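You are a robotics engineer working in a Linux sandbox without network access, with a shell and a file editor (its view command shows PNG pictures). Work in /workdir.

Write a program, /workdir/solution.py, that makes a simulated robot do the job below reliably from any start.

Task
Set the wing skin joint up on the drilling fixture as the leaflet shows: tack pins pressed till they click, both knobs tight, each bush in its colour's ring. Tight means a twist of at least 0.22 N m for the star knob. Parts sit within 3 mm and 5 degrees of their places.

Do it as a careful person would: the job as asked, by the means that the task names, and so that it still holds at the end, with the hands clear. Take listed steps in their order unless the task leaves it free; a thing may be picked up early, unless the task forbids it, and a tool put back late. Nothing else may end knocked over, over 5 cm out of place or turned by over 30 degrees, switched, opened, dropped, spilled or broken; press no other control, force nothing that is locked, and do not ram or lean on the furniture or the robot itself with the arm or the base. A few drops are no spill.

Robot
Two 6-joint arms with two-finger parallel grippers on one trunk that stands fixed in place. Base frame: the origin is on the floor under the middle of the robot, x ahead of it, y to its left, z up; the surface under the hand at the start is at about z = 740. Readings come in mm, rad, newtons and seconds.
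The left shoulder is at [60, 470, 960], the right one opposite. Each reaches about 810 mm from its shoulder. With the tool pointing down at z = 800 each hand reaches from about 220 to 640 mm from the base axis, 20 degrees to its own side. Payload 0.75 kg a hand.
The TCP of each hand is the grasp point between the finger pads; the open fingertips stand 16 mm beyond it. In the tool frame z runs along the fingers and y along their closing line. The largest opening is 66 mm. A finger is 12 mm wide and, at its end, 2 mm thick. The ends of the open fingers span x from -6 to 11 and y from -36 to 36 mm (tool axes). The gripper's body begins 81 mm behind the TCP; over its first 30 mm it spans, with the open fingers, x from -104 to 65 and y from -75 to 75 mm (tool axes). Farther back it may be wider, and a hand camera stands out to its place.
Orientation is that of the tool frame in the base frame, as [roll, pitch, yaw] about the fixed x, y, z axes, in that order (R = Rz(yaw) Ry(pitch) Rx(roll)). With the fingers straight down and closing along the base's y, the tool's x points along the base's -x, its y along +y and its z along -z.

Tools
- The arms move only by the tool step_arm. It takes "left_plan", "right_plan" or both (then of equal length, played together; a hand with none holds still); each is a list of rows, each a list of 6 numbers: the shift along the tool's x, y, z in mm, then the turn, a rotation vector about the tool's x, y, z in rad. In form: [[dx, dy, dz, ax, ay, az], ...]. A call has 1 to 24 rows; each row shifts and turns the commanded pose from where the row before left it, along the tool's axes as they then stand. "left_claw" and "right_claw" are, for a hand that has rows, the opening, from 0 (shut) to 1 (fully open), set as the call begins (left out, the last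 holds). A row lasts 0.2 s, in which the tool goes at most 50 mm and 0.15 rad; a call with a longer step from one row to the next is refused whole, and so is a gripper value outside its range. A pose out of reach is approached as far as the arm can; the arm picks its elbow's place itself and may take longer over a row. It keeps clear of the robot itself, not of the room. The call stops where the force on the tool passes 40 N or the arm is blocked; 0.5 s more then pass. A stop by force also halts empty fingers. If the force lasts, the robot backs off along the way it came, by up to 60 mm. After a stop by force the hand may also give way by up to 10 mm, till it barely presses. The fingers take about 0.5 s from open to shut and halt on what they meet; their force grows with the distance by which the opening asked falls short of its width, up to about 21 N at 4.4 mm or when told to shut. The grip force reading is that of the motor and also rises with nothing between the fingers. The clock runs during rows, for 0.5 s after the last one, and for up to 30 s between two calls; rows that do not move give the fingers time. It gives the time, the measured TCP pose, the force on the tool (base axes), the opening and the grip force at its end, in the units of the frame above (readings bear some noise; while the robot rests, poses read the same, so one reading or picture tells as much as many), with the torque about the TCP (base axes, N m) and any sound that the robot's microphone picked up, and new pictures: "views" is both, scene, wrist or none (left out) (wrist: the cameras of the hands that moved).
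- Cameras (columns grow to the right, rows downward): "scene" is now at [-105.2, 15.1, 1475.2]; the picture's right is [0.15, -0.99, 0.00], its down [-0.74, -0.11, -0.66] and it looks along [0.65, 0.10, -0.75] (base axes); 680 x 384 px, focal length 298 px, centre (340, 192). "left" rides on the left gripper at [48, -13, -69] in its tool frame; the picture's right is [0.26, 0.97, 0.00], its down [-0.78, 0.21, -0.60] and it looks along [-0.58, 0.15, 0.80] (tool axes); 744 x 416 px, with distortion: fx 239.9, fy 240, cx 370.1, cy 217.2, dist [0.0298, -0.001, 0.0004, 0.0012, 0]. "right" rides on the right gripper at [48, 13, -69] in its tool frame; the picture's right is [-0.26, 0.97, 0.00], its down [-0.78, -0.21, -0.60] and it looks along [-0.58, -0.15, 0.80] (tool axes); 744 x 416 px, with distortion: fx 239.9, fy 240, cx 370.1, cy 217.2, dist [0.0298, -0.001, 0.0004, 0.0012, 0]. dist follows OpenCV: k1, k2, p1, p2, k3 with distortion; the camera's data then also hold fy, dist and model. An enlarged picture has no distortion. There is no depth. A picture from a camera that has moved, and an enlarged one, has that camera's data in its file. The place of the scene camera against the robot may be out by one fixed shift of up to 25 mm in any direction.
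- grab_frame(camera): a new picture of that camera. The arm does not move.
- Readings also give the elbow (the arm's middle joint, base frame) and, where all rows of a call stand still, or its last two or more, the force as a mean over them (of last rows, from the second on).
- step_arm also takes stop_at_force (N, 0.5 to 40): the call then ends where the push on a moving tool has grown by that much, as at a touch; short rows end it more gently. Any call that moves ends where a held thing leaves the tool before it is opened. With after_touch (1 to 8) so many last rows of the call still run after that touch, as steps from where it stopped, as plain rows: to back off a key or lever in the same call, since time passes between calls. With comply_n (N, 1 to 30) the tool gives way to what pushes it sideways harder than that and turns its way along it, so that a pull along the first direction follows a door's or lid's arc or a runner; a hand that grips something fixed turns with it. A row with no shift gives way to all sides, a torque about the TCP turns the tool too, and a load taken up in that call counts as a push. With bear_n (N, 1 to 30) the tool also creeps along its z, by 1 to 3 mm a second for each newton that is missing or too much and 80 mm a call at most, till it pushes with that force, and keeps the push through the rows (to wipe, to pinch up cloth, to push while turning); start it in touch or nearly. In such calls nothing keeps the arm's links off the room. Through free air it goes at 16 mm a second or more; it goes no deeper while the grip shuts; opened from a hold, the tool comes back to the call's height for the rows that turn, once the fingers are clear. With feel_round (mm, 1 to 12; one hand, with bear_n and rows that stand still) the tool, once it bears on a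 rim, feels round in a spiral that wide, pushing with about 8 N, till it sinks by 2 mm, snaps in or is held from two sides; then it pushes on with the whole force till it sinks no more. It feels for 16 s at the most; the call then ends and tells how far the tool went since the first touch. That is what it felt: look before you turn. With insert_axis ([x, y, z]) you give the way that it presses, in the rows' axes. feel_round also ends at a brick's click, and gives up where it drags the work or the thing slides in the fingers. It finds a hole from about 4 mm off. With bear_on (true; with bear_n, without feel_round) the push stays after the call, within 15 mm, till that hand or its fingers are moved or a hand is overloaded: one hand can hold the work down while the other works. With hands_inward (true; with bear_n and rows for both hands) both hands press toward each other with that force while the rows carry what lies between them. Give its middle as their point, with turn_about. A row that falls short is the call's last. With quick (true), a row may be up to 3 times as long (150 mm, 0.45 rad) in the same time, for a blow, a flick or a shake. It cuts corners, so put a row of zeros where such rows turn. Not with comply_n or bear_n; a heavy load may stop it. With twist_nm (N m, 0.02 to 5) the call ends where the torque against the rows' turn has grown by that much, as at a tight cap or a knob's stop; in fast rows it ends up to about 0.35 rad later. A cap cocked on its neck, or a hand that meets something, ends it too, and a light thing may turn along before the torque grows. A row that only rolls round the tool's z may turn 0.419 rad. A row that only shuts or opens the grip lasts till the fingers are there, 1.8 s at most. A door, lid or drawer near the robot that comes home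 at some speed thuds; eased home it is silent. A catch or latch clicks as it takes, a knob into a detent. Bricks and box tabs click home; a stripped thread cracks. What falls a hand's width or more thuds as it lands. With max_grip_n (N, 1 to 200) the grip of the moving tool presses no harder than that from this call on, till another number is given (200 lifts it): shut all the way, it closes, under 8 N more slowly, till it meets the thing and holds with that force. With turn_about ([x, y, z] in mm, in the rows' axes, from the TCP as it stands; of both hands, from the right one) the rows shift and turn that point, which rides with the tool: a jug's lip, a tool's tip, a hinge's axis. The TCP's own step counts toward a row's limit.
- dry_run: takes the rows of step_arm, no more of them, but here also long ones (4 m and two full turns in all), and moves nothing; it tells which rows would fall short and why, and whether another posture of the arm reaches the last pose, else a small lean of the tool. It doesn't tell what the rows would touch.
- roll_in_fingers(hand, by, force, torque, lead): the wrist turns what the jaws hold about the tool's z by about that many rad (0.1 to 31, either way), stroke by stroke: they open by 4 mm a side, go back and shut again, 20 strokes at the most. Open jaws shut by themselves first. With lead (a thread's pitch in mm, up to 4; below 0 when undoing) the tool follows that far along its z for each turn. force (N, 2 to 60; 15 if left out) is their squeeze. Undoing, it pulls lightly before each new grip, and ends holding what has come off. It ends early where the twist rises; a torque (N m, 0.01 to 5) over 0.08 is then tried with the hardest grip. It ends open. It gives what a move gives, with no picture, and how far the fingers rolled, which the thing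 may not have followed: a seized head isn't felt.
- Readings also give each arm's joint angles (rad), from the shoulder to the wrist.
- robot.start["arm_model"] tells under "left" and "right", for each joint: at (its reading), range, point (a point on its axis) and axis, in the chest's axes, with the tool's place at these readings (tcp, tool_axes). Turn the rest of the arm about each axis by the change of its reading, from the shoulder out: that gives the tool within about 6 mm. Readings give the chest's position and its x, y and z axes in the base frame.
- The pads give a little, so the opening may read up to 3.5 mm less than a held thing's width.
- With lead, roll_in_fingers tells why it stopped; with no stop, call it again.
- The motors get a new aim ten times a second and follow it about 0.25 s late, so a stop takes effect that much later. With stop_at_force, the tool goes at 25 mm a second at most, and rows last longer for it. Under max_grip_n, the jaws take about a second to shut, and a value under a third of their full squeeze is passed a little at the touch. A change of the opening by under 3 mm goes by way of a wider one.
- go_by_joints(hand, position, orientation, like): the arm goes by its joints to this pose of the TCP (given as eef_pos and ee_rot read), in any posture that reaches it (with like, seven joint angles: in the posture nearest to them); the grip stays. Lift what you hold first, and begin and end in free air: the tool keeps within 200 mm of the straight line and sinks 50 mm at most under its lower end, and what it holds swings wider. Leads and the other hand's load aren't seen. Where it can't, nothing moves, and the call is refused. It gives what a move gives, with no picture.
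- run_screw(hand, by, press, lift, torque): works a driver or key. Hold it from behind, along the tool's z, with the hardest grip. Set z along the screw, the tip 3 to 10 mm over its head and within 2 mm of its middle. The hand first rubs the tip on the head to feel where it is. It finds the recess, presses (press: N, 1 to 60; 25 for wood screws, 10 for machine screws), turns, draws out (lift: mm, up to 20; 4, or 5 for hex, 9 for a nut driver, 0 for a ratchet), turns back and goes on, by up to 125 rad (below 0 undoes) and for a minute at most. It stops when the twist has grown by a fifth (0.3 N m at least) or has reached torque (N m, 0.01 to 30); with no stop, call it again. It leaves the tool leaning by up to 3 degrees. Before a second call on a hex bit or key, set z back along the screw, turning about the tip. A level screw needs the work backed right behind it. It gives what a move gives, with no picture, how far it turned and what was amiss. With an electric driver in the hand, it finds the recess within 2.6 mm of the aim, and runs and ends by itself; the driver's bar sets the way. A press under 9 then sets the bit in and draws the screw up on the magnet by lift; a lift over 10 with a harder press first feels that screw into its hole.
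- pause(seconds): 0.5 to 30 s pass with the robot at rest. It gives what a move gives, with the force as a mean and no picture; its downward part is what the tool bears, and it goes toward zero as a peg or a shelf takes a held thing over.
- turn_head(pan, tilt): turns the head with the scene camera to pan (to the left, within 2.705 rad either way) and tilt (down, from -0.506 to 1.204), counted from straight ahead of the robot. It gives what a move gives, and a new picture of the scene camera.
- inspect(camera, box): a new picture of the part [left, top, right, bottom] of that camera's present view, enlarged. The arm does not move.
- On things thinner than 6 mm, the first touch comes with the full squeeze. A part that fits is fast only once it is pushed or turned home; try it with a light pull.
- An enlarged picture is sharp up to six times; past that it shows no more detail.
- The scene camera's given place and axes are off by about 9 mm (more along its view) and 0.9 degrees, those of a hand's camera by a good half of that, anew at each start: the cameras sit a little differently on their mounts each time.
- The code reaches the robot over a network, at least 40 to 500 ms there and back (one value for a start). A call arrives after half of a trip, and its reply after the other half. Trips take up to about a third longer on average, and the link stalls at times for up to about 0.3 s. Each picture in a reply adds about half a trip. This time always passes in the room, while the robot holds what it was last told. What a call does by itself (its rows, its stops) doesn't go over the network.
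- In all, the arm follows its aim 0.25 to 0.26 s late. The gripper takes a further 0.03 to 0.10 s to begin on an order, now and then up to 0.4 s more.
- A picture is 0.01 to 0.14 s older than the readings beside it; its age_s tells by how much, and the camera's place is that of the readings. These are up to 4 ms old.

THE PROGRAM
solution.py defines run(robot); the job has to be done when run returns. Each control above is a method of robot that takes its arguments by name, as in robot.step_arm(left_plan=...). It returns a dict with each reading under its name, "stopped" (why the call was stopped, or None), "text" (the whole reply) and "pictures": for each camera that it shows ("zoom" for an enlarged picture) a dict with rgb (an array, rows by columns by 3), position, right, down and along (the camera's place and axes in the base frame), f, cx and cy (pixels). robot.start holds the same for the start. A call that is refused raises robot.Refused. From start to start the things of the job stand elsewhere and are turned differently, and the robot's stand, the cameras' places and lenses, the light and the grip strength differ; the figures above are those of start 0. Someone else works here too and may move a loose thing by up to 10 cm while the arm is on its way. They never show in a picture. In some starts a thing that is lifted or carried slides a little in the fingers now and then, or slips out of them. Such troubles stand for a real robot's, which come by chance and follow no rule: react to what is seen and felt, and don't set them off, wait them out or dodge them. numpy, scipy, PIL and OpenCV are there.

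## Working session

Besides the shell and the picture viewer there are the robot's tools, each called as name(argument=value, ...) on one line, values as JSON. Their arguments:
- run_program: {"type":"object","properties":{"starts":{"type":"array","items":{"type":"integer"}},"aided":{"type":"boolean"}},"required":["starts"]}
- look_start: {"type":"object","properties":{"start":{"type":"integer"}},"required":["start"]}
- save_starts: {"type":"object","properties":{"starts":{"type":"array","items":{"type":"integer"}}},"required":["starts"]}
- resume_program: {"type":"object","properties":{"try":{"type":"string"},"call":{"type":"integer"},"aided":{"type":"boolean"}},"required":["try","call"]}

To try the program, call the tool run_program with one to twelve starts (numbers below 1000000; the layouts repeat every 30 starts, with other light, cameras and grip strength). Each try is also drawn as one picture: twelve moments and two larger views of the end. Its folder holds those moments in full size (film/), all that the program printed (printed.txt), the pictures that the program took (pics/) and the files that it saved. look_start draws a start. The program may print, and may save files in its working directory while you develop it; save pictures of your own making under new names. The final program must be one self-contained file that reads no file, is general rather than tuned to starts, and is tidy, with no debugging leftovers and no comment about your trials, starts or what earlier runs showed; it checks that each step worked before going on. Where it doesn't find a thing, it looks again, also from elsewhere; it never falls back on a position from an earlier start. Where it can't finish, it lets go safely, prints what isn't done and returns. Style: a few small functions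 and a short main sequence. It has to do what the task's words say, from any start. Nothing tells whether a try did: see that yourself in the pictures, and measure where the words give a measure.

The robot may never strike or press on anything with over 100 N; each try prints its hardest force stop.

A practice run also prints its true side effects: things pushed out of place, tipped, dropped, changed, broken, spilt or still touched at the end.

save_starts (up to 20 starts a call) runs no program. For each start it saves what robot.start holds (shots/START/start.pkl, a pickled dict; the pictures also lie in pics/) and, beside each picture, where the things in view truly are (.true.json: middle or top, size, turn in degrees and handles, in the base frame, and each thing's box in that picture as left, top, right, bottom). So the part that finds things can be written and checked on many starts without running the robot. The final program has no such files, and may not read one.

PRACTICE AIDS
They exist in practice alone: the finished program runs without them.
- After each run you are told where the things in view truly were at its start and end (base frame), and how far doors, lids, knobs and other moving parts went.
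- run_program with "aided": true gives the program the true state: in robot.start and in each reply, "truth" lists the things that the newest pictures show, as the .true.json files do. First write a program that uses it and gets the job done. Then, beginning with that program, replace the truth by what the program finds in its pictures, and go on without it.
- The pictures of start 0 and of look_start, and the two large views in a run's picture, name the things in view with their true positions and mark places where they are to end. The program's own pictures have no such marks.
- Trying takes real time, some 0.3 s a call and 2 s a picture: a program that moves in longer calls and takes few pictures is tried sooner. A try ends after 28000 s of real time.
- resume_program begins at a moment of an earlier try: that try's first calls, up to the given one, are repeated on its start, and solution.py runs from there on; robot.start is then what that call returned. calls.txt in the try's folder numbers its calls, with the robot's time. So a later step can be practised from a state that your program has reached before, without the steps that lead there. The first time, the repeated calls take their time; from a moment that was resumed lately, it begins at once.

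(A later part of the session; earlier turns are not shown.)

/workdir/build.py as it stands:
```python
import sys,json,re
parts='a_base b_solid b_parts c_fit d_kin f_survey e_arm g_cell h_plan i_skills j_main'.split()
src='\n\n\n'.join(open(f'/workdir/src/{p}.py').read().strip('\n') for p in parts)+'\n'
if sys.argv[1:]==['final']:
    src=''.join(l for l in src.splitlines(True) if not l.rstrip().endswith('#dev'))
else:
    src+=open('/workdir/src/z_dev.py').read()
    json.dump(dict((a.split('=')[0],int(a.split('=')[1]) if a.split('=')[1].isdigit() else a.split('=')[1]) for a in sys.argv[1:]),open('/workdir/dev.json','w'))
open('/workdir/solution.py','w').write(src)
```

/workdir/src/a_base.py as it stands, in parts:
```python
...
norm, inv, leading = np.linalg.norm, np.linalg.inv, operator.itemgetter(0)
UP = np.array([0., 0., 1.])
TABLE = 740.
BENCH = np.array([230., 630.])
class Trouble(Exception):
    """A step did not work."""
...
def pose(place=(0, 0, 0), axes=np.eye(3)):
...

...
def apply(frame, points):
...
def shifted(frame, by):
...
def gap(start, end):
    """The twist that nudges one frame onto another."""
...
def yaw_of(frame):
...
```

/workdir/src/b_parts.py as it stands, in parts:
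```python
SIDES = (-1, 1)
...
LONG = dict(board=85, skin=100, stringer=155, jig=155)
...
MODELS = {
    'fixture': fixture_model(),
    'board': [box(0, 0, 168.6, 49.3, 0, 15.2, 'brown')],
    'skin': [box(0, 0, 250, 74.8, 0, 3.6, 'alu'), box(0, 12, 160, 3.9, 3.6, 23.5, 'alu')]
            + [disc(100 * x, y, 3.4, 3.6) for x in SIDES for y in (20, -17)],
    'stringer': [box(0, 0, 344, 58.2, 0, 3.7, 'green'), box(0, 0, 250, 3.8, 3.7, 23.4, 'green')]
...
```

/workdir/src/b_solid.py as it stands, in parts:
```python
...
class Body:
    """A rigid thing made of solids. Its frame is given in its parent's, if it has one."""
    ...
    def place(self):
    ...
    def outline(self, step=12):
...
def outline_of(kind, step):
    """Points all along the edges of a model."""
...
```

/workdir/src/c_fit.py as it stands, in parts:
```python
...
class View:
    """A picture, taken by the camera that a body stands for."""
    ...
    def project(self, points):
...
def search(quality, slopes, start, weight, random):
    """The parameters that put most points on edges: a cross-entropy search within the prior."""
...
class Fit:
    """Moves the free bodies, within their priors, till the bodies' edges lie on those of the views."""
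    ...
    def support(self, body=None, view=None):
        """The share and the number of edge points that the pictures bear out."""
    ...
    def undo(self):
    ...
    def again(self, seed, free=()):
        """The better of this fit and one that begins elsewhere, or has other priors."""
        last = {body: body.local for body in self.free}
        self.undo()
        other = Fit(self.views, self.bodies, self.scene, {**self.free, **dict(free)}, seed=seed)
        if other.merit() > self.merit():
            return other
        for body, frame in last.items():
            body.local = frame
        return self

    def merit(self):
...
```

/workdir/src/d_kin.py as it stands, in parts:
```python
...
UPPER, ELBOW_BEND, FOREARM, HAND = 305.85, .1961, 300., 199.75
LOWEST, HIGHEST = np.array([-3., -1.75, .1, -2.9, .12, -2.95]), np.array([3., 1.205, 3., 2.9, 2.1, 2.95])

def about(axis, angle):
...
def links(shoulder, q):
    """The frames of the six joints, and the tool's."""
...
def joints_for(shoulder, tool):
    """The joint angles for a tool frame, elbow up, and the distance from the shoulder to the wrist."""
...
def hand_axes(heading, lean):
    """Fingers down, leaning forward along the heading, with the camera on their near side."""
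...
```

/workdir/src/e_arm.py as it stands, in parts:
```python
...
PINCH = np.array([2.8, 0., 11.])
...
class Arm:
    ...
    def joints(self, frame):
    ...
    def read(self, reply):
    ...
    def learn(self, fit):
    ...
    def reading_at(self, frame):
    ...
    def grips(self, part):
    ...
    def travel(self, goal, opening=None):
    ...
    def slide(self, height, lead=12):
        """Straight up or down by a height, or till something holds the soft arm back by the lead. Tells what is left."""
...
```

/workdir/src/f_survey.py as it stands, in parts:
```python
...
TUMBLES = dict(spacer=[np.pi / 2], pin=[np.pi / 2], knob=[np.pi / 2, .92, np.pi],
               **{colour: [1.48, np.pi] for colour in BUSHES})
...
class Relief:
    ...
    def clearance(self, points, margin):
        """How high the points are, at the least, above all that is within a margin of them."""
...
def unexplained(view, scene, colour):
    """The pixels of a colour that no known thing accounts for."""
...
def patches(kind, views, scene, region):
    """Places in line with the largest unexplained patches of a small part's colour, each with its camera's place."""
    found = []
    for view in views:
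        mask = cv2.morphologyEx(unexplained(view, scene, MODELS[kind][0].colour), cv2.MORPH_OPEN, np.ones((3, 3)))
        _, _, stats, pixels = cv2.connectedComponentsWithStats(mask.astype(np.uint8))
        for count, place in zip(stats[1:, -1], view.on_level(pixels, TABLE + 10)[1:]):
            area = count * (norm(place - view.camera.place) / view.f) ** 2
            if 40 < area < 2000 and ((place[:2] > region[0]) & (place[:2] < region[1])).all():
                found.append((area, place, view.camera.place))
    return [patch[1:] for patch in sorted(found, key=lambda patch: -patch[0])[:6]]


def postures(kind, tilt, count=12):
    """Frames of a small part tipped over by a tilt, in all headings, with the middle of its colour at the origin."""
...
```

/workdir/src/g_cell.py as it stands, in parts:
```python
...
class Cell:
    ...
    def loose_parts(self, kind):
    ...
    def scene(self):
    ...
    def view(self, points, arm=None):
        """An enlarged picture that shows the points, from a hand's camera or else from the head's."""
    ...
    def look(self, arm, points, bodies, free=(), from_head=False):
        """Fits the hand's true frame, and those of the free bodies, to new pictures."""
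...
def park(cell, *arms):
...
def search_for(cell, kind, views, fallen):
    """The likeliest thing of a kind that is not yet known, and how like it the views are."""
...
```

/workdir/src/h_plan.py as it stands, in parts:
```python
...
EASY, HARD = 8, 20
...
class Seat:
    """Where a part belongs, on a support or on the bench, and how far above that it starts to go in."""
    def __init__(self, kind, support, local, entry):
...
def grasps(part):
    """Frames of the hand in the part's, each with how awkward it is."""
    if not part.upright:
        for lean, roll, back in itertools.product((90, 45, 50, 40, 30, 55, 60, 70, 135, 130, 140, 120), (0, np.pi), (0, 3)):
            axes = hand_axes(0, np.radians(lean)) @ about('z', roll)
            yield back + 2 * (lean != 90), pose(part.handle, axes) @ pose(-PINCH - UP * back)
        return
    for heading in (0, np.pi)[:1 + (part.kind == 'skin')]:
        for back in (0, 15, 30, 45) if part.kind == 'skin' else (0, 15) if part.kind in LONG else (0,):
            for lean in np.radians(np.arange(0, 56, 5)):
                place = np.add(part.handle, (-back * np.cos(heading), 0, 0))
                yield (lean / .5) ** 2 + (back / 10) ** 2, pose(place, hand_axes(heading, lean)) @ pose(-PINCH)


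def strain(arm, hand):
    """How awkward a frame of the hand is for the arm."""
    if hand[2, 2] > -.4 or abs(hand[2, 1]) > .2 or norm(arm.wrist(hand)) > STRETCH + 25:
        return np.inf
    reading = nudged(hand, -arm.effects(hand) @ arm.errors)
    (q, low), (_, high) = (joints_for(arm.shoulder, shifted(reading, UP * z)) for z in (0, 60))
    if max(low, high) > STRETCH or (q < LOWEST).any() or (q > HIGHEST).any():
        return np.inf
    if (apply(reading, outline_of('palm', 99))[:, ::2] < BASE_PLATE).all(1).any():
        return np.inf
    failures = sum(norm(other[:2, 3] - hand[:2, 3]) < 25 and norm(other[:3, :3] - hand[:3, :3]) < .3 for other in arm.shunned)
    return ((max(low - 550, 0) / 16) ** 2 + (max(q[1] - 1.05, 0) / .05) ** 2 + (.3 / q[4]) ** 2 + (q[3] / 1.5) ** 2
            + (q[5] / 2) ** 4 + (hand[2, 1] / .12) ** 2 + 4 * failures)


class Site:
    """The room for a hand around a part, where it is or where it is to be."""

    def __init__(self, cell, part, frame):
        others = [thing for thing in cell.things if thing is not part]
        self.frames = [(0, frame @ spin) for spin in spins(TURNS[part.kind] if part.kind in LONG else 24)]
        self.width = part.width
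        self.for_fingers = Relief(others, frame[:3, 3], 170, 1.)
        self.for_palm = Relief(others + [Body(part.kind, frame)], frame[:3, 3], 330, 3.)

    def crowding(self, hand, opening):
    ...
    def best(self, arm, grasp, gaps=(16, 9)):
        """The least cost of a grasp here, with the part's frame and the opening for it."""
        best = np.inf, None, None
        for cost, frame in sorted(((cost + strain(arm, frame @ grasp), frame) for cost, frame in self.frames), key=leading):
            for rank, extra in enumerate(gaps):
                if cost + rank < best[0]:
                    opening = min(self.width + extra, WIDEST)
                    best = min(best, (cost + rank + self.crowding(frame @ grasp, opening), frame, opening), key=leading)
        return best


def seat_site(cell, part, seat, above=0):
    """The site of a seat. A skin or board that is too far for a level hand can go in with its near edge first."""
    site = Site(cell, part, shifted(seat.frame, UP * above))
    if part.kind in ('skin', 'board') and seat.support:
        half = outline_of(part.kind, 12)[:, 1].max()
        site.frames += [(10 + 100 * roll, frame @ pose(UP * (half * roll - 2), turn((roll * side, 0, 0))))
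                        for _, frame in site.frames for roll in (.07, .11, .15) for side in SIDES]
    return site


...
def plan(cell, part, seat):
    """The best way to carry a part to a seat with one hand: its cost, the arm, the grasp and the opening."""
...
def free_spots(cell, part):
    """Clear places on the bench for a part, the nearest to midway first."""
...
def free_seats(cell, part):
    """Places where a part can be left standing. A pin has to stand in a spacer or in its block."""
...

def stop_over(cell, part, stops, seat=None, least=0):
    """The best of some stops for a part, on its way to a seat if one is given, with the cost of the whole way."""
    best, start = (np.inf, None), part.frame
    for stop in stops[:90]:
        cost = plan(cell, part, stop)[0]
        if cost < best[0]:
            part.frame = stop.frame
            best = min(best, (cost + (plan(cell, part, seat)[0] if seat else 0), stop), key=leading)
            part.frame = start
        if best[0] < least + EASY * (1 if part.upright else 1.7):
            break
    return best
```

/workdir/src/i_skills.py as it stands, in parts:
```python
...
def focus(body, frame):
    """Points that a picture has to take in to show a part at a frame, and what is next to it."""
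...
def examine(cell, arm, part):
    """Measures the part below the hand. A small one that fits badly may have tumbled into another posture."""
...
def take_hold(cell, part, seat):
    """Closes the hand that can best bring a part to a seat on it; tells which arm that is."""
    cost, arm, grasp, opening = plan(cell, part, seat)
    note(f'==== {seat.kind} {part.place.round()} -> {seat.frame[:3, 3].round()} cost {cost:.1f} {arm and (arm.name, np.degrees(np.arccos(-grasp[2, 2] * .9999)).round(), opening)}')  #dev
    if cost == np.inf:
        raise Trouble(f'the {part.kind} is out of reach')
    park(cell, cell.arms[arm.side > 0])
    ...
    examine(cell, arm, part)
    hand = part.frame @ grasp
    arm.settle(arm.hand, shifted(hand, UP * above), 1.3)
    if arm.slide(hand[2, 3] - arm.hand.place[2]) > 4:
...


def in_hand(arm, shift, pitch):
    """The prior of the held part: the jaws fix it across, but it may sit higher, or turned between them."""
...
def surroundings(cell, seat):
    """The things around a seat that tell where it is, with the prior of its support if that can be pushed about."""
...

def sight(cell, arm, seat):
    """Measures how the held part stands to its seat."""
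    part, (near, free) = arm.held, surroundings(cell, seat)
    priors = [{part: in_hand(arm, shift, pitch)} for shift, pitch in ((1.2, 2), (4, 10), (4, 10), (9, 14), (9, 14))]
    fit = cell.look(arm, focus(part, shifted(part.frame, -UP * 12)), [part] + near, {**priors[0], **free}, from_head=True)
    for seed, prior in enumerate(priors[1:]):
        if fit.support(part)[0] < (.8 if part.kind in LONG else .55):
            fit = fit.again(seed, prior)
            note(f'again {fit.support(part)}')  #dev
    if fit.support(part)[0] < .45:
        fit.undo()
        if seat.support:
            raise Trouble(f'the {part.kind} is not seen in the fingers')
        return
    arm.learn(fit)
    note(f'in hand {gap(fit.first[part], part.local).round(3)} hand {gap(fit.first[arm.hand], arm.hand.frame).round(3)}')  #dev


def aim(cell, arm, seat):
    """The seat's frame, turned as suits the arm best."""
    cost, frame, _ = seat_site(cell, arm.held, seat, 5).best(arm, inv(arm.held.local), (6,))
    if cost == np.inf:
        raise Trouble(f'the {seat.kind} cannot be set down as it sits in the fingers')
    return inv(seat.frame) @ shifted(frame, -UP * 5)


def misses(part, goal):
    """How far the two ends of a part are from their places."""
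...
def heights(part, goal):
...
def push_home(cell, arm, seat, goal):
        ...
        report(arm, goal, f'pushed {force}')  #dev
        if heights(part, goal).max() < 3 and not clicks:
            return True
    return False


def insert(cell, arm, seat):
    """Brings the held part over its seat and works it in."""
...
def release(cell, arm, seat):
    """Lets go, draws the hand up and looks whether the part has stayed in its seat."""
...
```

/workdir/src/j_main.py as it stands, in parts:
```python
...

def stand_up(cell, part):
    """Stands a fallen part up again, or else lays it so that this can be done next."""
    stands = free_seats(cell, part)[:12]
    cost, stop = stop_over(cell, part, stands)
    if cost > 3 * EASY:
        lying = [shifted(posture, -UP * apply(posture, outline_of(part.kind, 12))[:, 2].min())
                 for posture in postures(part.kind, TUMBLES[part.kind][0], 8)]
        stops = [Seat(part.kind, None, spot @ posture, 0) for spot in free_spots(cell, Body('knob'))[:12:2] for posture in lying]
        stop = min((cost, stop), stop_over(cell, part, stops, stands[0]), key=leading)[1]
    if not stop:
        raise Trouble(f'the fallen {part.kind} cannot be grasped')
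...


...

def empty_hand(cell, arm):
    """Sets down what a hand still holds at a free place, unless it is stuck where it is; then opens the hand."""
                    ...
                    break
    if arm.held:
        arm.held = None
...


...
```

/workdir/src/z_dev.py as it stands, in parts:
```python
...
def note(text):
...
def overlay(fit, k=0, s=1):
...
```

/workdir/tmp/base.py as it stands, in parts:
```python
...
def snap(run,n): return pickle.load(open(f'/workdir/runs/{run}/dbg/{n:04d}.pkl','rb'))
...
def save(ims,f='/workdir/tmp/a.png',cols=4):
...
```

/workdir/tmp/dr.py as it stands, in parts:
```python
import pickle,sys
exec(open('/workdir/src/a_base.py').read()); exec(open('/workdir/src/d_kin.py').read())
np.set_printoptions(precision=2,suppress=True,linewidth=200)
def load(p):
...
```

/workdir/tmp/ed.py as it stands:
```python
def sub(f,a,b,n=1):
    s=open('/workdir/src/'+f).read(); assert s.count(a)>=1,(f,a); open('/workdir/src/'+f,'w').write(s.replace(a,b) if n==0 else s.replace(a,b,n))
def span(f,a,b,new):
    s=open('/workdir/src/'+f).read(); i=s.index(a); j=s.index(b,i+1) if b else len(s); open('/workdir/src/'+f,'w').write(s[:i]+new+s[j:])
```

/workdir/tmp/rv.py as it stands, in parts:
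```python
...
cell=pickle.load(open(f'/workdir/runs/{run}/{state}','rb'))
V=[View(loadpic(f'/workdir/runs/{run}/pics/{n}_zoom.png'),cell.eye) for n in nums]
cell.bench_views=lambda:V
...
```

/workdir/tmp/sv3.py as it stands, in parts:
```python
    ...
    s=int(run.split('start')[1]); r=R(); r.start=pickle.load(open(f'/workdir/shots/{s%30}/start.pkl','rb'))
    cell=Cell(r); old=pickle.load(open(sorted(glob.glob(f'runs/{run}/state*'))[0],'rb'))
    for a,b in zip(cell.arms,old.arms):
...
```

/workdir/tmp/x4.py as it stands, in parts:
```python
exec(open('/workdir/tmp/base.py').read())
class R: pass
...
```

View /workdir/tmp/a.png

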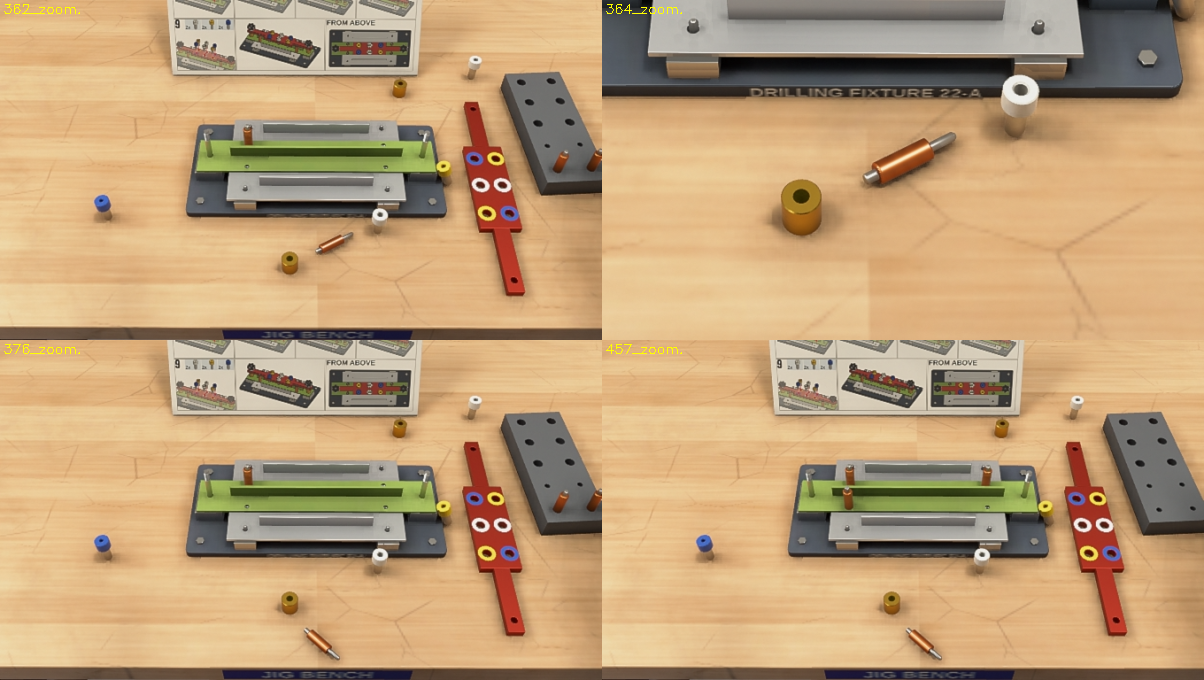

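```bash
cd /workdir && ls runs/031_start10/state* | tail -3; cat > tmp/x7.py <<'E'
exec(open('/workdir/tmp/base.py').read())
import json
def loadpic(f):
    p=json.load(open(f[:-4]+'.json')); p['rgb']=cv2.imread(f)[...,::-1].copy(); return p
run='031_start10'
cell=pickle.load(open(sorted(glob.glob(f'runs/{run}/state*'))[-1],'rb'))
for a in cell.arms:
    a.hand.frame=a.home; fr=links(a.shoulder,a.joints(a.home)); a.links[0].frame,a.links[1].frame=fr[1],fr[3]
V=[View(loadpic(f'/workdir/runs/{run}/pics/{n}_zoom.png'),cell.eye) for n in (456,457,458)]
cell.view=lambda pts,arm=None: min(V,key=lambda v:norm(v.project(pts.mean(0))-v.size/2))
region=cell.things[0].place[:2]+np.array([-BENCH-10,BENCH+(150,10)]); print(region)
for p,e in patches('pin',V,cell.scene(),region): print(p.round())
m=unexplained(V[1],cell.scene(),'copper'); m2=cv2.morphologyEx(m, cv2.MORPH_OPEN, np.ones((3, 3)))
ims=[V[1].rgb[280:,250:450],np.stack([m,m2,m2],-1)[280:,250:450]*255]
save([cv2.resize(i.astype(np.uint8),None,fx=3,fy=3,interpolation=0) for i in ims])
print(search_for(cell,'pin',V,True))
E
python tmp/x7.py
```

```text
runs/031_start10/state0274_14.pkl
runs/031_start10/state0363_13.pkl
runs/031_start10/state0391_12.pkl
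[[ 240.718 -659.116]
 [ 860.718  620.884]]
  maybe 0.02 [315.  18. 779.] [-0.03 -0.01  1.  ]
  maybe 0.05 [ 647. -159.  778.] [-0.05 -0.05  1.  ]
  maybe 0.00 [ 464. -419.  788.] [-0.01 -0.03  1.  ]
  maybe 0.00 [ 461. -368.  788.] [-0.01  0.01  1.  ]
  maybe 0.00 [ 510. -416.  788.] [ 0.   -0.04  1.  ]
  maybe 0.00 [ 507. -365.  788.] [-0.01  0.01  1.  ]
  maybe 0.00 [ 555. -411.  787.] [0.01 0.06 1.  ]
  maybe 0.00 [ 552. -362.  787.] [0.01 0.01 1.  ]
  maybe 0.00 [ 601. -408.  787.] [0.01 0.06 1.  ]
  maybe 0.00 [ 597. -359.  787.] [0.01 0.01 1.  ]
  maybe 0.00 [ 647. -405.  787.] [0.02 0.05 1.  ]
  maybe 0.00 [ 643. -356.  787.] [-0.01  0.01  1.  ]
(np.float64(0.050210970464135016), <sol.Body object at 0x7f644b7a4280>)
```

View /workdir/tmp/a.png

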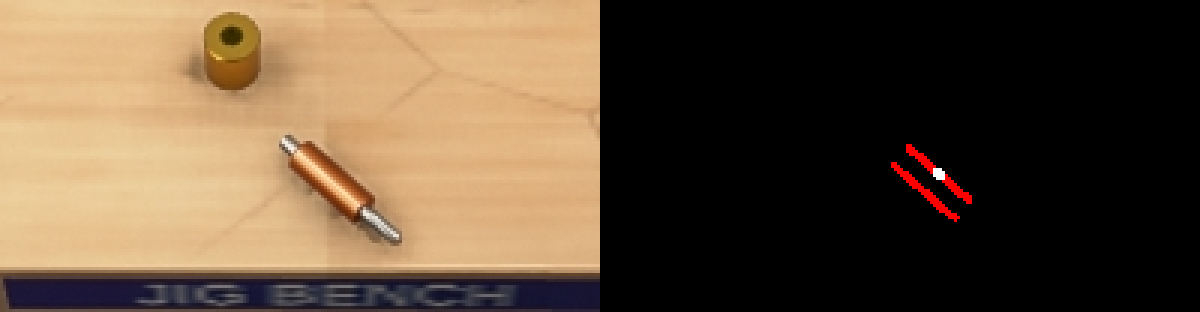

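```bash
cd /workdir && python - <<'E'
import sys; sys.path.insert(0,'tmp')
from ed import *
sub('f_survey.py',"""        mask = cv2.morphologyEx(unexplained(view, scene, MODELS[kind][0].colour), cv2.MORPH_OPEN, np.ones((3, 3)))
""","""        highlight = np.ones((int(3 * view.f / (view.camera.place[2] - TABLE)) * 2 + 1,) * 2)
        mask = cv2.morphologyEx(unexplained(view, scene, MODELS[kind][0].colour), cv2.MORPH_CLOSE, highlight)
        mask = cv2.morphologyEx(mask, cv2.MORPH_OPEN, np.ones((3, 3)))
""")
E
python build.py; python tmp/x7.py | grep -v "maybe 0.0"; python - <<'E'
import glob,collections,numpy as np,re
d=collections.defaultdict(list)
for f in sorted(glob.glob('/workdir/runs/02[89]_*/out.txt')+glob.glob('/workdir/runs/031_*/out.txt')):
    L=open(f).read().split('\n')
    for i,l in enumerate(L):
        if ' in hand ' in l:
            j=i-1; ag=[]
            while 'again' in L[j]: ag.append(float(re.search(r'\(([\d.]+)\)',L[j]).group(1))); j-=1
            w=L[j].split(); k=w[4]; s=float(w[5].split('/')[0])
            v=np.array(re.search(r'in hand \[(.*?)\]',l).group(1).split(),float)
            d[k].append(s)
            if (norm:=np.linalg.norm)(v[:3])>3.5 or norm(v[3:])>.08 and k!='knob' or ag: print(f[14:25],w[0],k,s,np.round(ag[::-1],2),v[:3].round(1),v[3:].round(2))
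for k,v in d.items(): print(k,len(v),np.percentile(v,[5,10,25,50,75]).round(2))
E
```

```text
[[ 240.718 -659.116]
 [ 860.718  620.884]]
[261. -22. 750.]
[ 501. -290.  750.]
[ 501. -290.  750.]
[ 402. -263.  750.]
[ 401. -263.  750.]
[ 390. -248.  750.]
  maybe 0.24 [265. -21. 746.] [-0.68 -0.73 -0.  ]
  maybe 0.44 [262. -23. 746.] [0.67 0.74 0.03]
  maybe 0.47 [262. -23. 746.] [0.68 0.74 0.03]
  maybe 0.15 [264. -23. 746.] [-0.81 -0.59 -0.01]
  maybe -0.01 [265. -20. 746.] [ 0.01 -1.   -0.  ]
  maybe -0.01 [265. -23. 746.] [0. 1. 0.]
  maybe -0.06 [260. -30. 746.] [-0.51  0.86  0.  ]
  maybe -0.05 [266. -19. 746.] [ 0.48 -0.88 -0.  ]
  maybe -0.05 [255. -20. 746.] [ 0.92 -0.39 -0.  ]
  maybe -0.07 [265. -22. 746.] [-0.9   0.44  0.  ]
  maybe -0.02 [ 492. -287.  758.] [-0.55  0.83  0.02]
  maybe -0.00 [ 489. -287.  758.] [ 0.91 -0.42 -0.  ]
  maybe -0.01 [ 492. -289.  758.] [-0.9   0.43 -0.02]
  maybe -0.03 [ 495. -287.  758.] [ 0.48  0.88 -0.  ]
  maybe -0.00 [ 498. -288.  758.] [-1.   -0.06  0.01]
  maybe -0.01 [ 495. -290.  758.] [-0.93 -0.37 -0.01]
  maybe -0.02 [ 497. -284.  758.] [-0.43 -0.9   0.  ]
  maybe -0.02 [ 498. -287.  758.] [ 0.86  0.52 -0.01]
  maybe -0.02 [ 492. -287.  758.] [-0.55  0.84  0.02]
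  maybe -0.00 [ 494. -291.  758.] [0.08 1.   0.01]
  maybe -0.01 [ 493. -290.  758.] [ 0.91  0.41 -0.01]
  maybe -0.00 [ 491. -288.  758.] [-0.86  0.5   0.02]
  maybe -0.01 [ 499. -288.  758.] [-1.   -0.06  0.01]
  maybe -0.03 [ 497. -284.  758.] [-0.43 -0.9   0.  ]
  maybe -0.01 [ 495. -290.  758.] [-0.93 -0.36 -0.01]
  maybe -0.03 [ 495. -287.  758.] [0.49 0.87 0.  ]
  maybe -0.02 [ 399. -256.  758.] [ 0.85  0.52 -0.01]
  maybe -0.02 [ 402. -256.  758.] [-0.91 -0.41 -0.01]
  maybe -0.01 [ 393. -256.  758.] [ 0.47 -0.88  0.01]
  maybe -0.03 [ 396. -260.  758.] [ 0.75 -0.66  0.  ]
  maybe -0.01 [ 395. -261.  758.] [-1.   -0.09 -0.01]
  maybe -0.02 [ 402. -263.  758.] [-0.85  0.52  0.  ]
  maybe -0.01 [ 399. -257.  758.] [1.   0.03 0.03]
  maybe -0.02 [ 404. -256.  758.] [-0.91 -0.42  0.01]
  maybe -0.01 [ 396. -263.  758.] [-0.5   0.87  0.  ]
  maybe -0.01 [ 392. -256.  758.] [ 0.49 -0.87  0.01]
  maybe -0.01 [ 395. -262.  758.] [-1.   -0.05 -0.01]
  maybe -0.02 [ 399. -256.  758.] [ 0.85  0.52 -0.01]
  maybe -0.01 [ 402. -263.  758.] [-0.85  0.53  0.  ]
  maybe -0.03 [ 400. -261.  758.] [0.99 0.14 0.01]
  maybe -0.03 [ 396. -260.  758.] [ 0.74 -0.68 -0.  ]
  maybe -0.00 [ 385. -246.  758.] [-1.   -0.09  0.  ]
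  maybe -0.02 [ 384. -246.  758.] [-0.6   0.8   0.01]
  maybe -0.03 [ 381. -245.  758.] [ 0.55 -0.84  0.  ]
  maybe -0.02 [ 382. -246.  758.] [ 0.9  -0.43 -0.01]
  maybe -0.02 [ 390. -245.  758.] [-0.    1.    0.02]
  maybe -0.01 [ 388. -244.  758.] [-0.91 -0.41  0.01]
  maybe -0.02 [ 389. -242.  758.] [ 0.09 -1.   -0.01]
  maybe -0.02 [ 387. -244.  758.] [ 0.94  0.35 -0.01]
  maybe -0.05 [ 382. -242.  758.] [0.69 0.72 0.01]
  maybe -0.05 [ 383. -240.  758.] [-0.62 -0.78 -0.01]
(np.float64(0.46863813229571977), <sol.Body object at 0x7f28287d0440>)
028_start10 282 pin 0.4 [0.69] [-4.1  0.1  1.2] [-0.01  0.01  0.01]
028_start6/ 214 skin 0.9 [] [1.8 0.7 0. ] [-0.03  0.08 -0.01]
028_start6/ 385 pin 0.5 [0.52 0.52 0.52 0.52] [ 3.1 -0.2 -0.5] [0.   0.07 0.  ]
028_start9/ 345 pin 0.55 [0.55 0.55 0.55 0.55] [-0.3  0.2 -0.4] [-0.   -0.02  0.  ]
029_start11 69 board 0.75 [0.75 0.75 0.75 0.75] [-0.2  0.1  0.1] [-0.01 -0.03  0.  ]
029_start11 73 board 0.96 [] [ 1.5  0.1 -2. ] [-0.    0.08 -0.02]
029_start11 272 pin 0.42 [0.43 0.43 0.7 ] [0.9 0.3 9.1] [-0.01  0.06  0.  ]
029_start12 123 skin 0.95 [] [0.4 0.1 7.8] [ 0. -0.  0.]
029_start12 167 skin 0.95 [] [2.2 0.5 3. ] [-0.  0.  0.]
029_start12 356 pin 0.55 [] [ 3.9  0.  -0.7] [-0.    0.09  0.  ]
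029_start13 218 pin 0.36 [0.38 0.38 0.56] [ 1.2 -0.2 -7.9] [ 0.01  0.08 -0.  ]
029_start13 248 pin 0.79 [] [-2.   0.5 -2.8] [-0.01 -0.04  0.  ]
031_start10 290 pin 0.33 [0.35 0.36 0.61] [ 2.7  0.5 -7.1] [-0.01  0.23  0.01]
031_start10 297 pin 0.51 [0.73] [-5.6 -0.6  3.7] [ 0.02 -0.2  -0.01]
031_start10 347 pin 0.44 [0.86] [-2.1  0.1 -1.4] [-0.01  0.05  0.01]
031_start12 210 pin 0.5 [0.52 0.52 0.53 0.57] [-2.3 -0.3  1.9] [ 0.01  0.   -0.  ]
031_start12 290 pin 0.54 [0.54 0.55 0.57] [ 0.1 -0.2 -4.3] [0. 0. 0.]
031_start12 884 blue 0.54 [0.55] [2.2 0.5 3.3] [-0.02  0.1   0.  ]
031_start13 62 board 0.98 [] [-0.4 -0.   5.8] [-0.01  0.    0.  ]
031_start13 143 stringer 0.93 [] [ 1.3 -0.   5.6] [ 0.01  0.01 -0.  ]
031_start13 208 pin 0.56 [] [ 3.5 -0.2 -0.9] [ 0.01  0.07 -0.  ]
031_start13 235 pin 0.73 [] [ 3.7  0.2 -0.6] [-0.01  0.08  0.  ]
031_start13 292 pin 0.72 [] [ 3.4  0.3 -1.4] [-0.01  0.08  0.  ]
031_start16 203 skin 0.92 [] [ 1.9 -2.9  0.2] [ 0.08  0.06 -0.02]
blue 13 [0.61 0.67 0.71 0.73 0.77]
board 34 [0.9  0.92 0.95 0.97 0.98]
skin 58 [0.89 0.9  0.92 0.94 0.95]
stringer 37 [0.85 0.86 0.87 0.91 0.93]
spacer 46 [0.62 0.67 0.72 0.76 0.8 ]
pin 106 [0.5  0.56 0.63 0.71 0.76]
jig 28 [0.92 0.94 0.95 0.96 0.97]
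knob 16 [0.66 0.66 0.7  0.72 0.74]
yellow 11 [0.74 0.75 0.78 0.82 0.84]
white 9 [0.68 0.71 0.76 0.78 0.85]
```

```bash
cd /workdir && cat > tmp/x8.py <<'E'
exec(open('/workdir/tmp/base.py').read())
ims=[]
for run,n in (('031_start10',290),('028_start6',385),('028_start9',345),('029_start11',272),('029_start13',218),('031_start12',210),('031_start12',290),('031_start13',208)):
    cell,views,bodies,free=snap(run,n); part=bodies[0]; arm=[a for a in cell.arms if a.held is part][0]; out=[]; best=None
    for seed,(sh,pi) in enumerate(((1.2,2),(4,4),(4,10),(8,3),(8,3),(8,3),(9,14),(9,14))):
        fit=Fit(views,bodies,cell.scene(),{**free,part:in_hand(arm,sh,pi)},seed=seed)
        g=gap(fit.first[part],part.local); pv=apply(part.local,part.handle)-apply(fit.first[part],part.handle)
        out.append(f'{fit.support(part)[0]:.2f}/{fit.merit():.2f}({pv[0]:.0f},{pv[2]:.0f},{g[4]:.2f})')
        if best is None or fit.merit()>best[0]: best=(fit.merit(),overlay(fit,0),views[0].project(part.middle))
        fit.undo()
    print(run[4:],n,' '.join(out)); c=best[2].astype(int); im=np.pad(best[1],((200,200),(200,200),(0,0))); ims.append(im[c[1]+200-190:c[1]+200+190,c[0]+200-110:c[0]+200+110])
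save(ims,cols=8)
E
python tmp/x8.py
```

```text
start10 290 0.33/1.15(0,1,0.01) 0.47/1.30(-2,1,-0.07) 0.36/1.18(-1,3,0.05) 0.33/1.16(-10,-8,0.04) 0.81/1.66(-4,-2,0.02) 0.75/1.60(-6,1,0.08) 0.31/1.12(1,5,-0.05) 0.72/1.58(-6,1,0.09)Traceback (most recent call last):
  File "/workdir/tmp/x8.py", line 7, in <module>
    g=gap(fit.first[part],part.local); pv=apply(part.local,part.handle)-apply(fit.first[part],part.handle)
                                                           ^^^^^^^^^^^
AttributeError: 'Body' object has no attribute 'handle'
```

View /workdir/tmp/a.png

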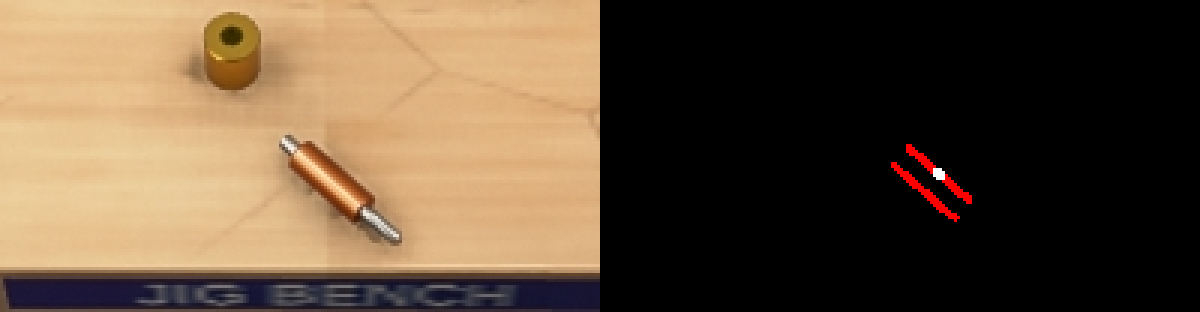

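```bash
cd /workdir && sed -i 's/part.handle/GRIPS[part.kind][0]/g' tmp/x8.py && python tmp/x8.py
```

```text
start10 290 0.33/1.15(0,1,0.01) 0.47/1.30(-2,1,-0.07) 0.36/1.18(-1,3,0.05) 0.33/1.16(-10,-8,0.04) 0.81/1.66(-4,-2,0.02) 0.75/1.60(-6,1,0.08) 0.31/1.12(1,5,-0.05) 0.72/1.58(-6,1,0.09)
start6 385 0.50/1.31(0,-0,0.07) 0.53/1.36(0,-1,0.07) 0.52/1.36(0,-0,0.07) 0.14/0.95(-7,-1,0.01) 0.37/1.18(-4,2,0.02) 0.39/1.21(0,0,0.06) 0.51/1.35(0,-0,0.07) 0.43/1.25(0,-1,0.09)
start9 345 0.55/1.38(0,-0,-0.02) 0.49/1.32(0,-1,-0.00) 0.55/1.38(0,-0,-0.02) 0.19/1.00(-7,-5,-0.02) 0.28/1.09(1,-14,-0.02) 0.52/1.36(0,-1,-0.01) 0.50/1.33(0,-1,-0.00) 0.50/1.33(0,-1,-0.00)
start11 272 0.42/1.26(-1,2,0.05) 0.42/1.27(-1,3,0.07) 0.67/1.55(-2,9,0.08) 0.46/1.32(-13,-11,0.03) 0.29/1.13(-6,-1,0.03) 0.43/1.29(-1,3,0.07) 0.70/1.59(-1,9,0.06) 0.43/1.28(-1,3,0.07)
start13 218 0.36/1.02(0,1,0.02) 0.38/1.06(0,1,0.03) 0.38/1.05(0,2,0.01) 0.63/1.42(-1,-9,0.05) 0.62/1.40(-1,-9,0.04) 0.63/1.41(-1,-9,0.05) 0.36/1.03(-0,2,0.03) 0.64/1.44(-1,-9,0.06)
start12 210 0.50/1.25(1,-0,0.02) 0.59/1.37(-3,2,0.05) 0.52/1.28(1,-1,0.04) 0.56/1.33(-2,2,0.00) 0.41/1.14(-3,0,0.00) 0.41/1.15(1,1,0.02) 0.42/1.16(1,2,0.04) 0.53/1.29(1,-1,0.04)
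start12 290 0.54/1.42(-0,-3,0.00) 0.54/1.43(-0,-4,0.00) 0.55/1.44(-0,-4,0.00) 0.29/1.16(-0,-10,-0.01) 0.55/1.45(-0,-4,0.00) 0.54/1.44(-0,-4,0.00) 0.36/1.23(-0,3,-0.06) 0.54/1.44(-0,-4,0.00)
start13 208 0.56/1.21(1,-1,0.07) 0.42/1.04(1,3,0.07) 0.61/1.30(-0,1,0.20) 0.25/0.81(-8,1,0.01) 0.60/1.32(-3,2,0.07) 0.56/1.24(0,-1,0.07) 0.53/1.19(0,-1,0.12) 0.51/1.17(1,-1,0.11)
```

View /workdir/tmp/a.png

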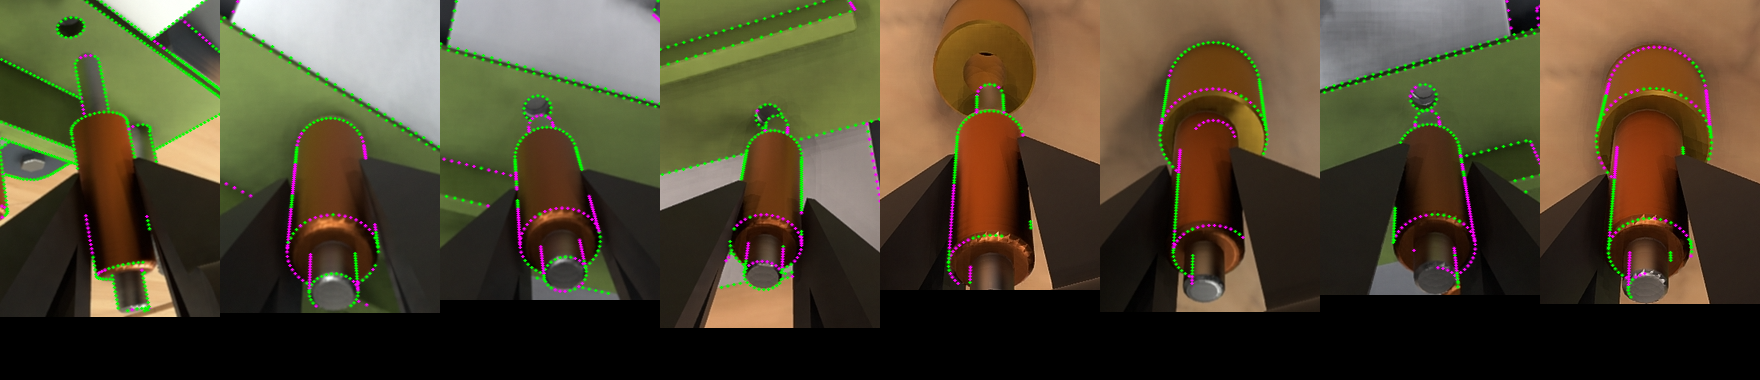

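```bash
cd /workdir && cat > tmp/x3.py <<'E'
exec(open('/workdir/tmp/base.py').read())
cell=pickle.load(open(sorted(glob.glob('runs/031_start12/state*'))[-1],'rb'))
p=cell.loose_parts('blue')[0]; site=Site(cell,p,p.frame); arm=cell.arms[1]
print([(t.kind,t.place[:2].round()) for t in cell.things if t not in cell.placed], arm.errors[12:15]*(14,14,4))
for lean in range(35,71,5):
    r=[]
    for k,(e,f) in enumerate(site.frames):
        g=pose(p.handle,hand_axes(0,np.radians(lean)))@pose(-PINCH); h=f@g; q,s=joints_for(arm.shoulder,arm.reading_at(h))
        if s<600: r.append((round(np.degrees(yaw_of(f))),round(q[1],2),round(s),site.crowding(h,36),round(site.for_palm.clearance(apply(h,outline_of('palm',10)),3))))
    print(lean,str(r).replace('np.float64',''))
E
python tmp/x3.py; python tmp/m.py tmp/a.png 2 340 $(ls runs/031_start12/pics/*_zoom.png | tail -2)
```

```text
[('fixture', array([502.,  79.])), ('block', array([ 518., -318.])), ('leaflet', array([674., -11.])), ('blue', array([ 780., -349.])), ('white', array([ 548., -452.])), ('white', array([ 337., -419.]))] [-18.745  -6.868   1.18 ]
35 []
40 []
45 []
50 [(0, (1.26), 595, 0, 37), (15, (1.24), 593, 0, 37)]
55 [(0, (1.22), 585, 0, 29), (15, (1.2), 583, 0, 29), (30, (1.29), 595, 0, 29)]
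60 [(0, (1.2), 577, 1, 21), (15, (1.18), 575, 1, 21), (30, (1.26), 588, 0, 21), (-15, (1.31), 595, 1, 21)]
65 [(0, (1.2), 571, 5, 12), (15, (1.18), 568, 1, 12), (30, (1.25), 582, 1, 12), (-15, (1.3), 590, 5, 12)]
70 [(0, (1.21), 567, 5, 5), (15, (1.19), 564, 5, 5), (30, (1.26), 579, 5, 5), (-15, (1.31), 587, 5, 5)]
```

View /workdir/tmp/a.png

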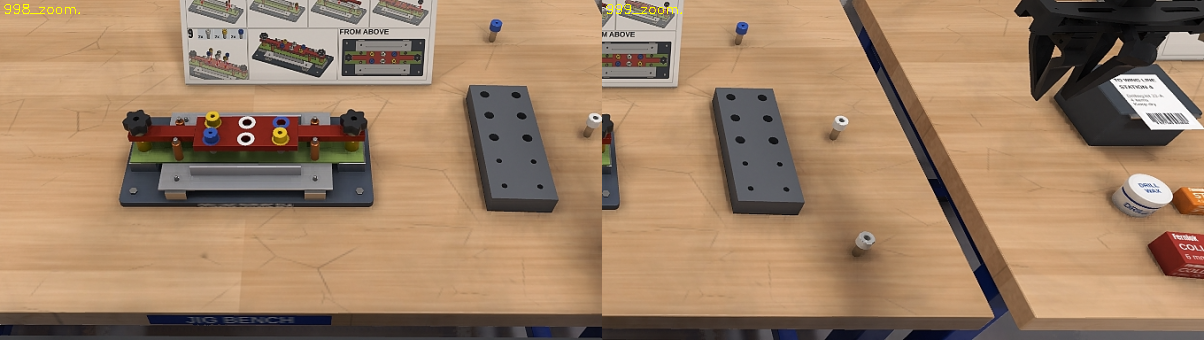

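```bash
cd /workdir && python - <<'E'
import sys; sys.path.insert(0,'tmp')
from ed import *
sub('d_kin.py',"np.array([3., 1.205,","np.array([3., 1.225,")
sub('h_plan.py',"np.radians(np.arange(0, 56, 5))","np.radians(np.arange(0, 56 if part.kind in LONG else 66, 5))")
sub('h_plan.py',"def strain(arm, hand):\n    \"\"\"How awkward a frame of the hand is for the arm.\"\"\"","def strain(arm, hand, depth=0):\n    \"\"\"How awkward a frame of the hand is for the arm, which may have to press deeper from there.\"\"\"")
sub('h_plan.py',"for z in (0, 60))","for z in (-depth, 60))")
sub('h_plan.py',"def __init__(self, cell, part, frame):","def __init__(self, cell, part, frame, depth=0):")
sub('h_plan.py',"        self.width = part.width\n","        self.width, self.depth = part.width, depth\n")
sub('h_plan.py',"""        for cost, frame in sorted(((cost + strain(arm, frame @ grasp), frame) for cost, frame in self.frames), key=leading):
""","""        options = [(cost + strain(arm, frame @ grasp, self.depth), frame) for cost, frame in self.frames]
        for cost, frame in sorted(options, key=leading):
""")
sub('h_plan.py',"site = Site(cell, part, shifted(seat.frame, UP * above))","site = Site(cell, part, shifted(seat.frame, UP * above), 10 * bool(seat.support))")
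sub('c_fit.py',"if other.merit() > self.merit():","if other.merit() > self.merit() + .04:")
span('i_skills.py',"    cost, arm, grasp, opening = plan(cell, part, seat)","    hand = part.frame @ grasp\n",'''    for _ in range(2):
        cost, arm, grasp, opening = plan(cell, part, seat)
        note(f'==== {seat.kind} {part.place.round()} -> {seat.frame[:3, 3].round()} cost {cost:.1f} {arm and (arm.name, np.degrees(np.arccos(-grasp[2, 2] * .9999)).round(), opening)}')  #dev
        if cost == np.inf:
            raise Trouble(f'the {part.kind} is out of reach')
        park(cell, cell.arms[arm.side > 0])
        above = part.outline()[:, 2].max() - (part.frame @ grasp)[2, 3] + 22
        arm.travel(shifted(part.frame @ grasp, UP * (above + 10)), opening)
        examine(cell, arm, part)
        if strain(arm, part.frame @ grasp) < np.inf or plan(cell, part, seat)[0] == np.inf:
            break
''')
span('i_skills.py',"def sight","def aim",'''def sight(cell, arm, seat):
    """Measures how the held part stands to its seat. It may have slid in the fingers, or swung round between them."""
    part, (near, free), before = arm.held, surroundings(cell, seat), arm.held.local
    fit = cell.look(arm, focus(part, shifted(part.frame, -UP * 12)), [part] + near, {part: in_hand(arm, 1.2, 2), **free}, True)
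    for seed, (shift, pitch) in enumerate(((4, 4), (8, 3), (4, 10), (8, 3), (9, 14), (8, 3), (9, 14))):
        if fit.support(part)[0] < (.8 if part.kind in LONG else .68):
            fit = fit.again(seed, {part: in_hand(arm, shift, pitch)})
            note(f'again {fit.support(part)}')  #dev
    for swing in np.outer(np.arange(1, 6) * .3, SIDES).flat:
        if fit.support(part)[0] < .45 and part.kind not in LONG:
            fit.undo()
            part.local = pose(PINCH, about('y', swing)) @ pose(-PINCH) @ before
            fit = Fit(fit.views, fit.bodies, fit.scene, {**fit.free, part: in_hand(arm, 4, 8)})
            note(f'swing {swing:.1f} {fit.support(part)}')  #dev
    if fit.support(part)[0] < .45:
        fit.undo()
        part.local = before
        if seat.support:
            raise Trouble(f'the {part.kind} is not seen in the fingers')
        return
    arm.learn(fit)
    note(f'in hand {gap(before, part.local).round(3)} hand {gap(fit.first[arm.hand], arm.hand.frame).round(3)}')  #dev
    if norm(part.local[:3, 2] - before[:3, 2]) > .4:
        raise Trouble(f'the {part.kind} has swung round in the fingers')


''')
sub('i_skills.py',"""        if heights(part, goal).max() < 3 and not clicks:
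            return True
""","""        if heights(part, goal).max() < 3 and not clicks:
            return True
        if norm(misses(part, goal)[:, :2], axis=1).max() > 5:
            break
""")
span('j_main.py',"def stand_up","    if not stop:",'''def stand_up(cell, part):
    """Stands a fallen part up again, or else lays it so that this can be done next."""
    stands = free_seats(cell, part)[:12]
    cost, stop = stop_over(cell, part, stands)
    if cost > 3 * EASY:
        stop = min((cost, stop), stop_over(cell, part, resting_places(cell, part), stands[0]), key=leading)[1]
''')
sub('h_plan.py',"def stop_over(",'''def resting_places(cell, part):
    """Places where a small part can be left lying."""
    lying = [shifted(posture, -UP * apply(posture, outline_of(part.kind, 12))[:, 2].min())
             for tilt in TUMBLES.get(part.kind, ())[:1] for posture in postures(part.kind, tilt, 8)]
    return [Seat(part.kind, None, spot @ posture, 0) for spot in free_spots(cell, Body('knob'))[:12:2] for posture in lying]


def stop_over(''')
span('j_main.py',"def empty_hand","    if arm.held:",'''def put_down(cell, arm, places):
    """Sets what a hand holds down at the first place that suits its grasp, unless it is stuck where it is."""
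    part = arm.held
    if part and arm.grips(part) and arm.slide(70, 22) < 10:
        for stop in places(cell, part):
            if seat_site(cell, part, stop, 5).best(arm, inv(part.local), (6,))[0] < 3 * EASY:
                insert(cell, arm, stop)
                release(cell, arm, stop)
                return


def empty_hand(cell, arm):
    """Sets down what a hand still holds, and opens the hand."""
    part = arm.held
    for places in (free_seats, free_seats, resting_places):
        with contextlib.suppress(Trouble):
            put_down(cell, arm, places)
''')
E
grep -n "import\|^def dev\|^def run" src/z_dev.py src/j_main.py | head; head -30 runs/031_start10/calls.txt | cut -c1-150; grep -n -B1 -A1 "^ *29[6-9]\b" runs/031_start10/calls.txt | cut -c1-120 | head
```

```text
src/z_dev.py:4:import pickle as _pk, time as _tm, sys as _sys, types as _ty, os as _os, json as _js
src/z_dev.py:38:def dev_start(robot):
src/z_dev.py:54:def dev_go(cell, todo):
src/z_dev.py:56:def dev_look(cell, arm, seat):
src/j_main.py:191:def run(robot):
1 1.3 s go_by_joints
2 7.1 s step_arm
3 10.8 s step_arm
4 12.2 s step_arm
5 12.4 s inspect
6 14.5 s step_arm
7 14.7 s inspect
8 15.7 s go_by_joints
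9 21.4 s step_arm
10 22.2 s step_arm
11 23.7 s step_arm
12 23.8 s inspect
13 26.1 s step_arm
14 26.2 s inspect
15 27.6 s turn_head
16 27.8 s inspect
17 28.1 s inspect
18 28.2 s inspect
19 47.9 s step_arm
20 50.3 s step_arm
21 50.5 s inspect
22 56.9 s step_arm
23 58.7 s step_arm
24 58.8 s inspect
25 65.3 s step_arm
26 69.2 s step_arm
27 69.3 s inspect
28 75.4 s step_arm
29 77.3 s step_arm
30 77.4 s inspect
295-295 757.2 s step_arm
296:296 757.4 s inspect
297:297 757.6 s inspect
298:298 770.9 s step_arm
299:299 771.7 s go_by_joints
300-300 771.9 s inspect
```

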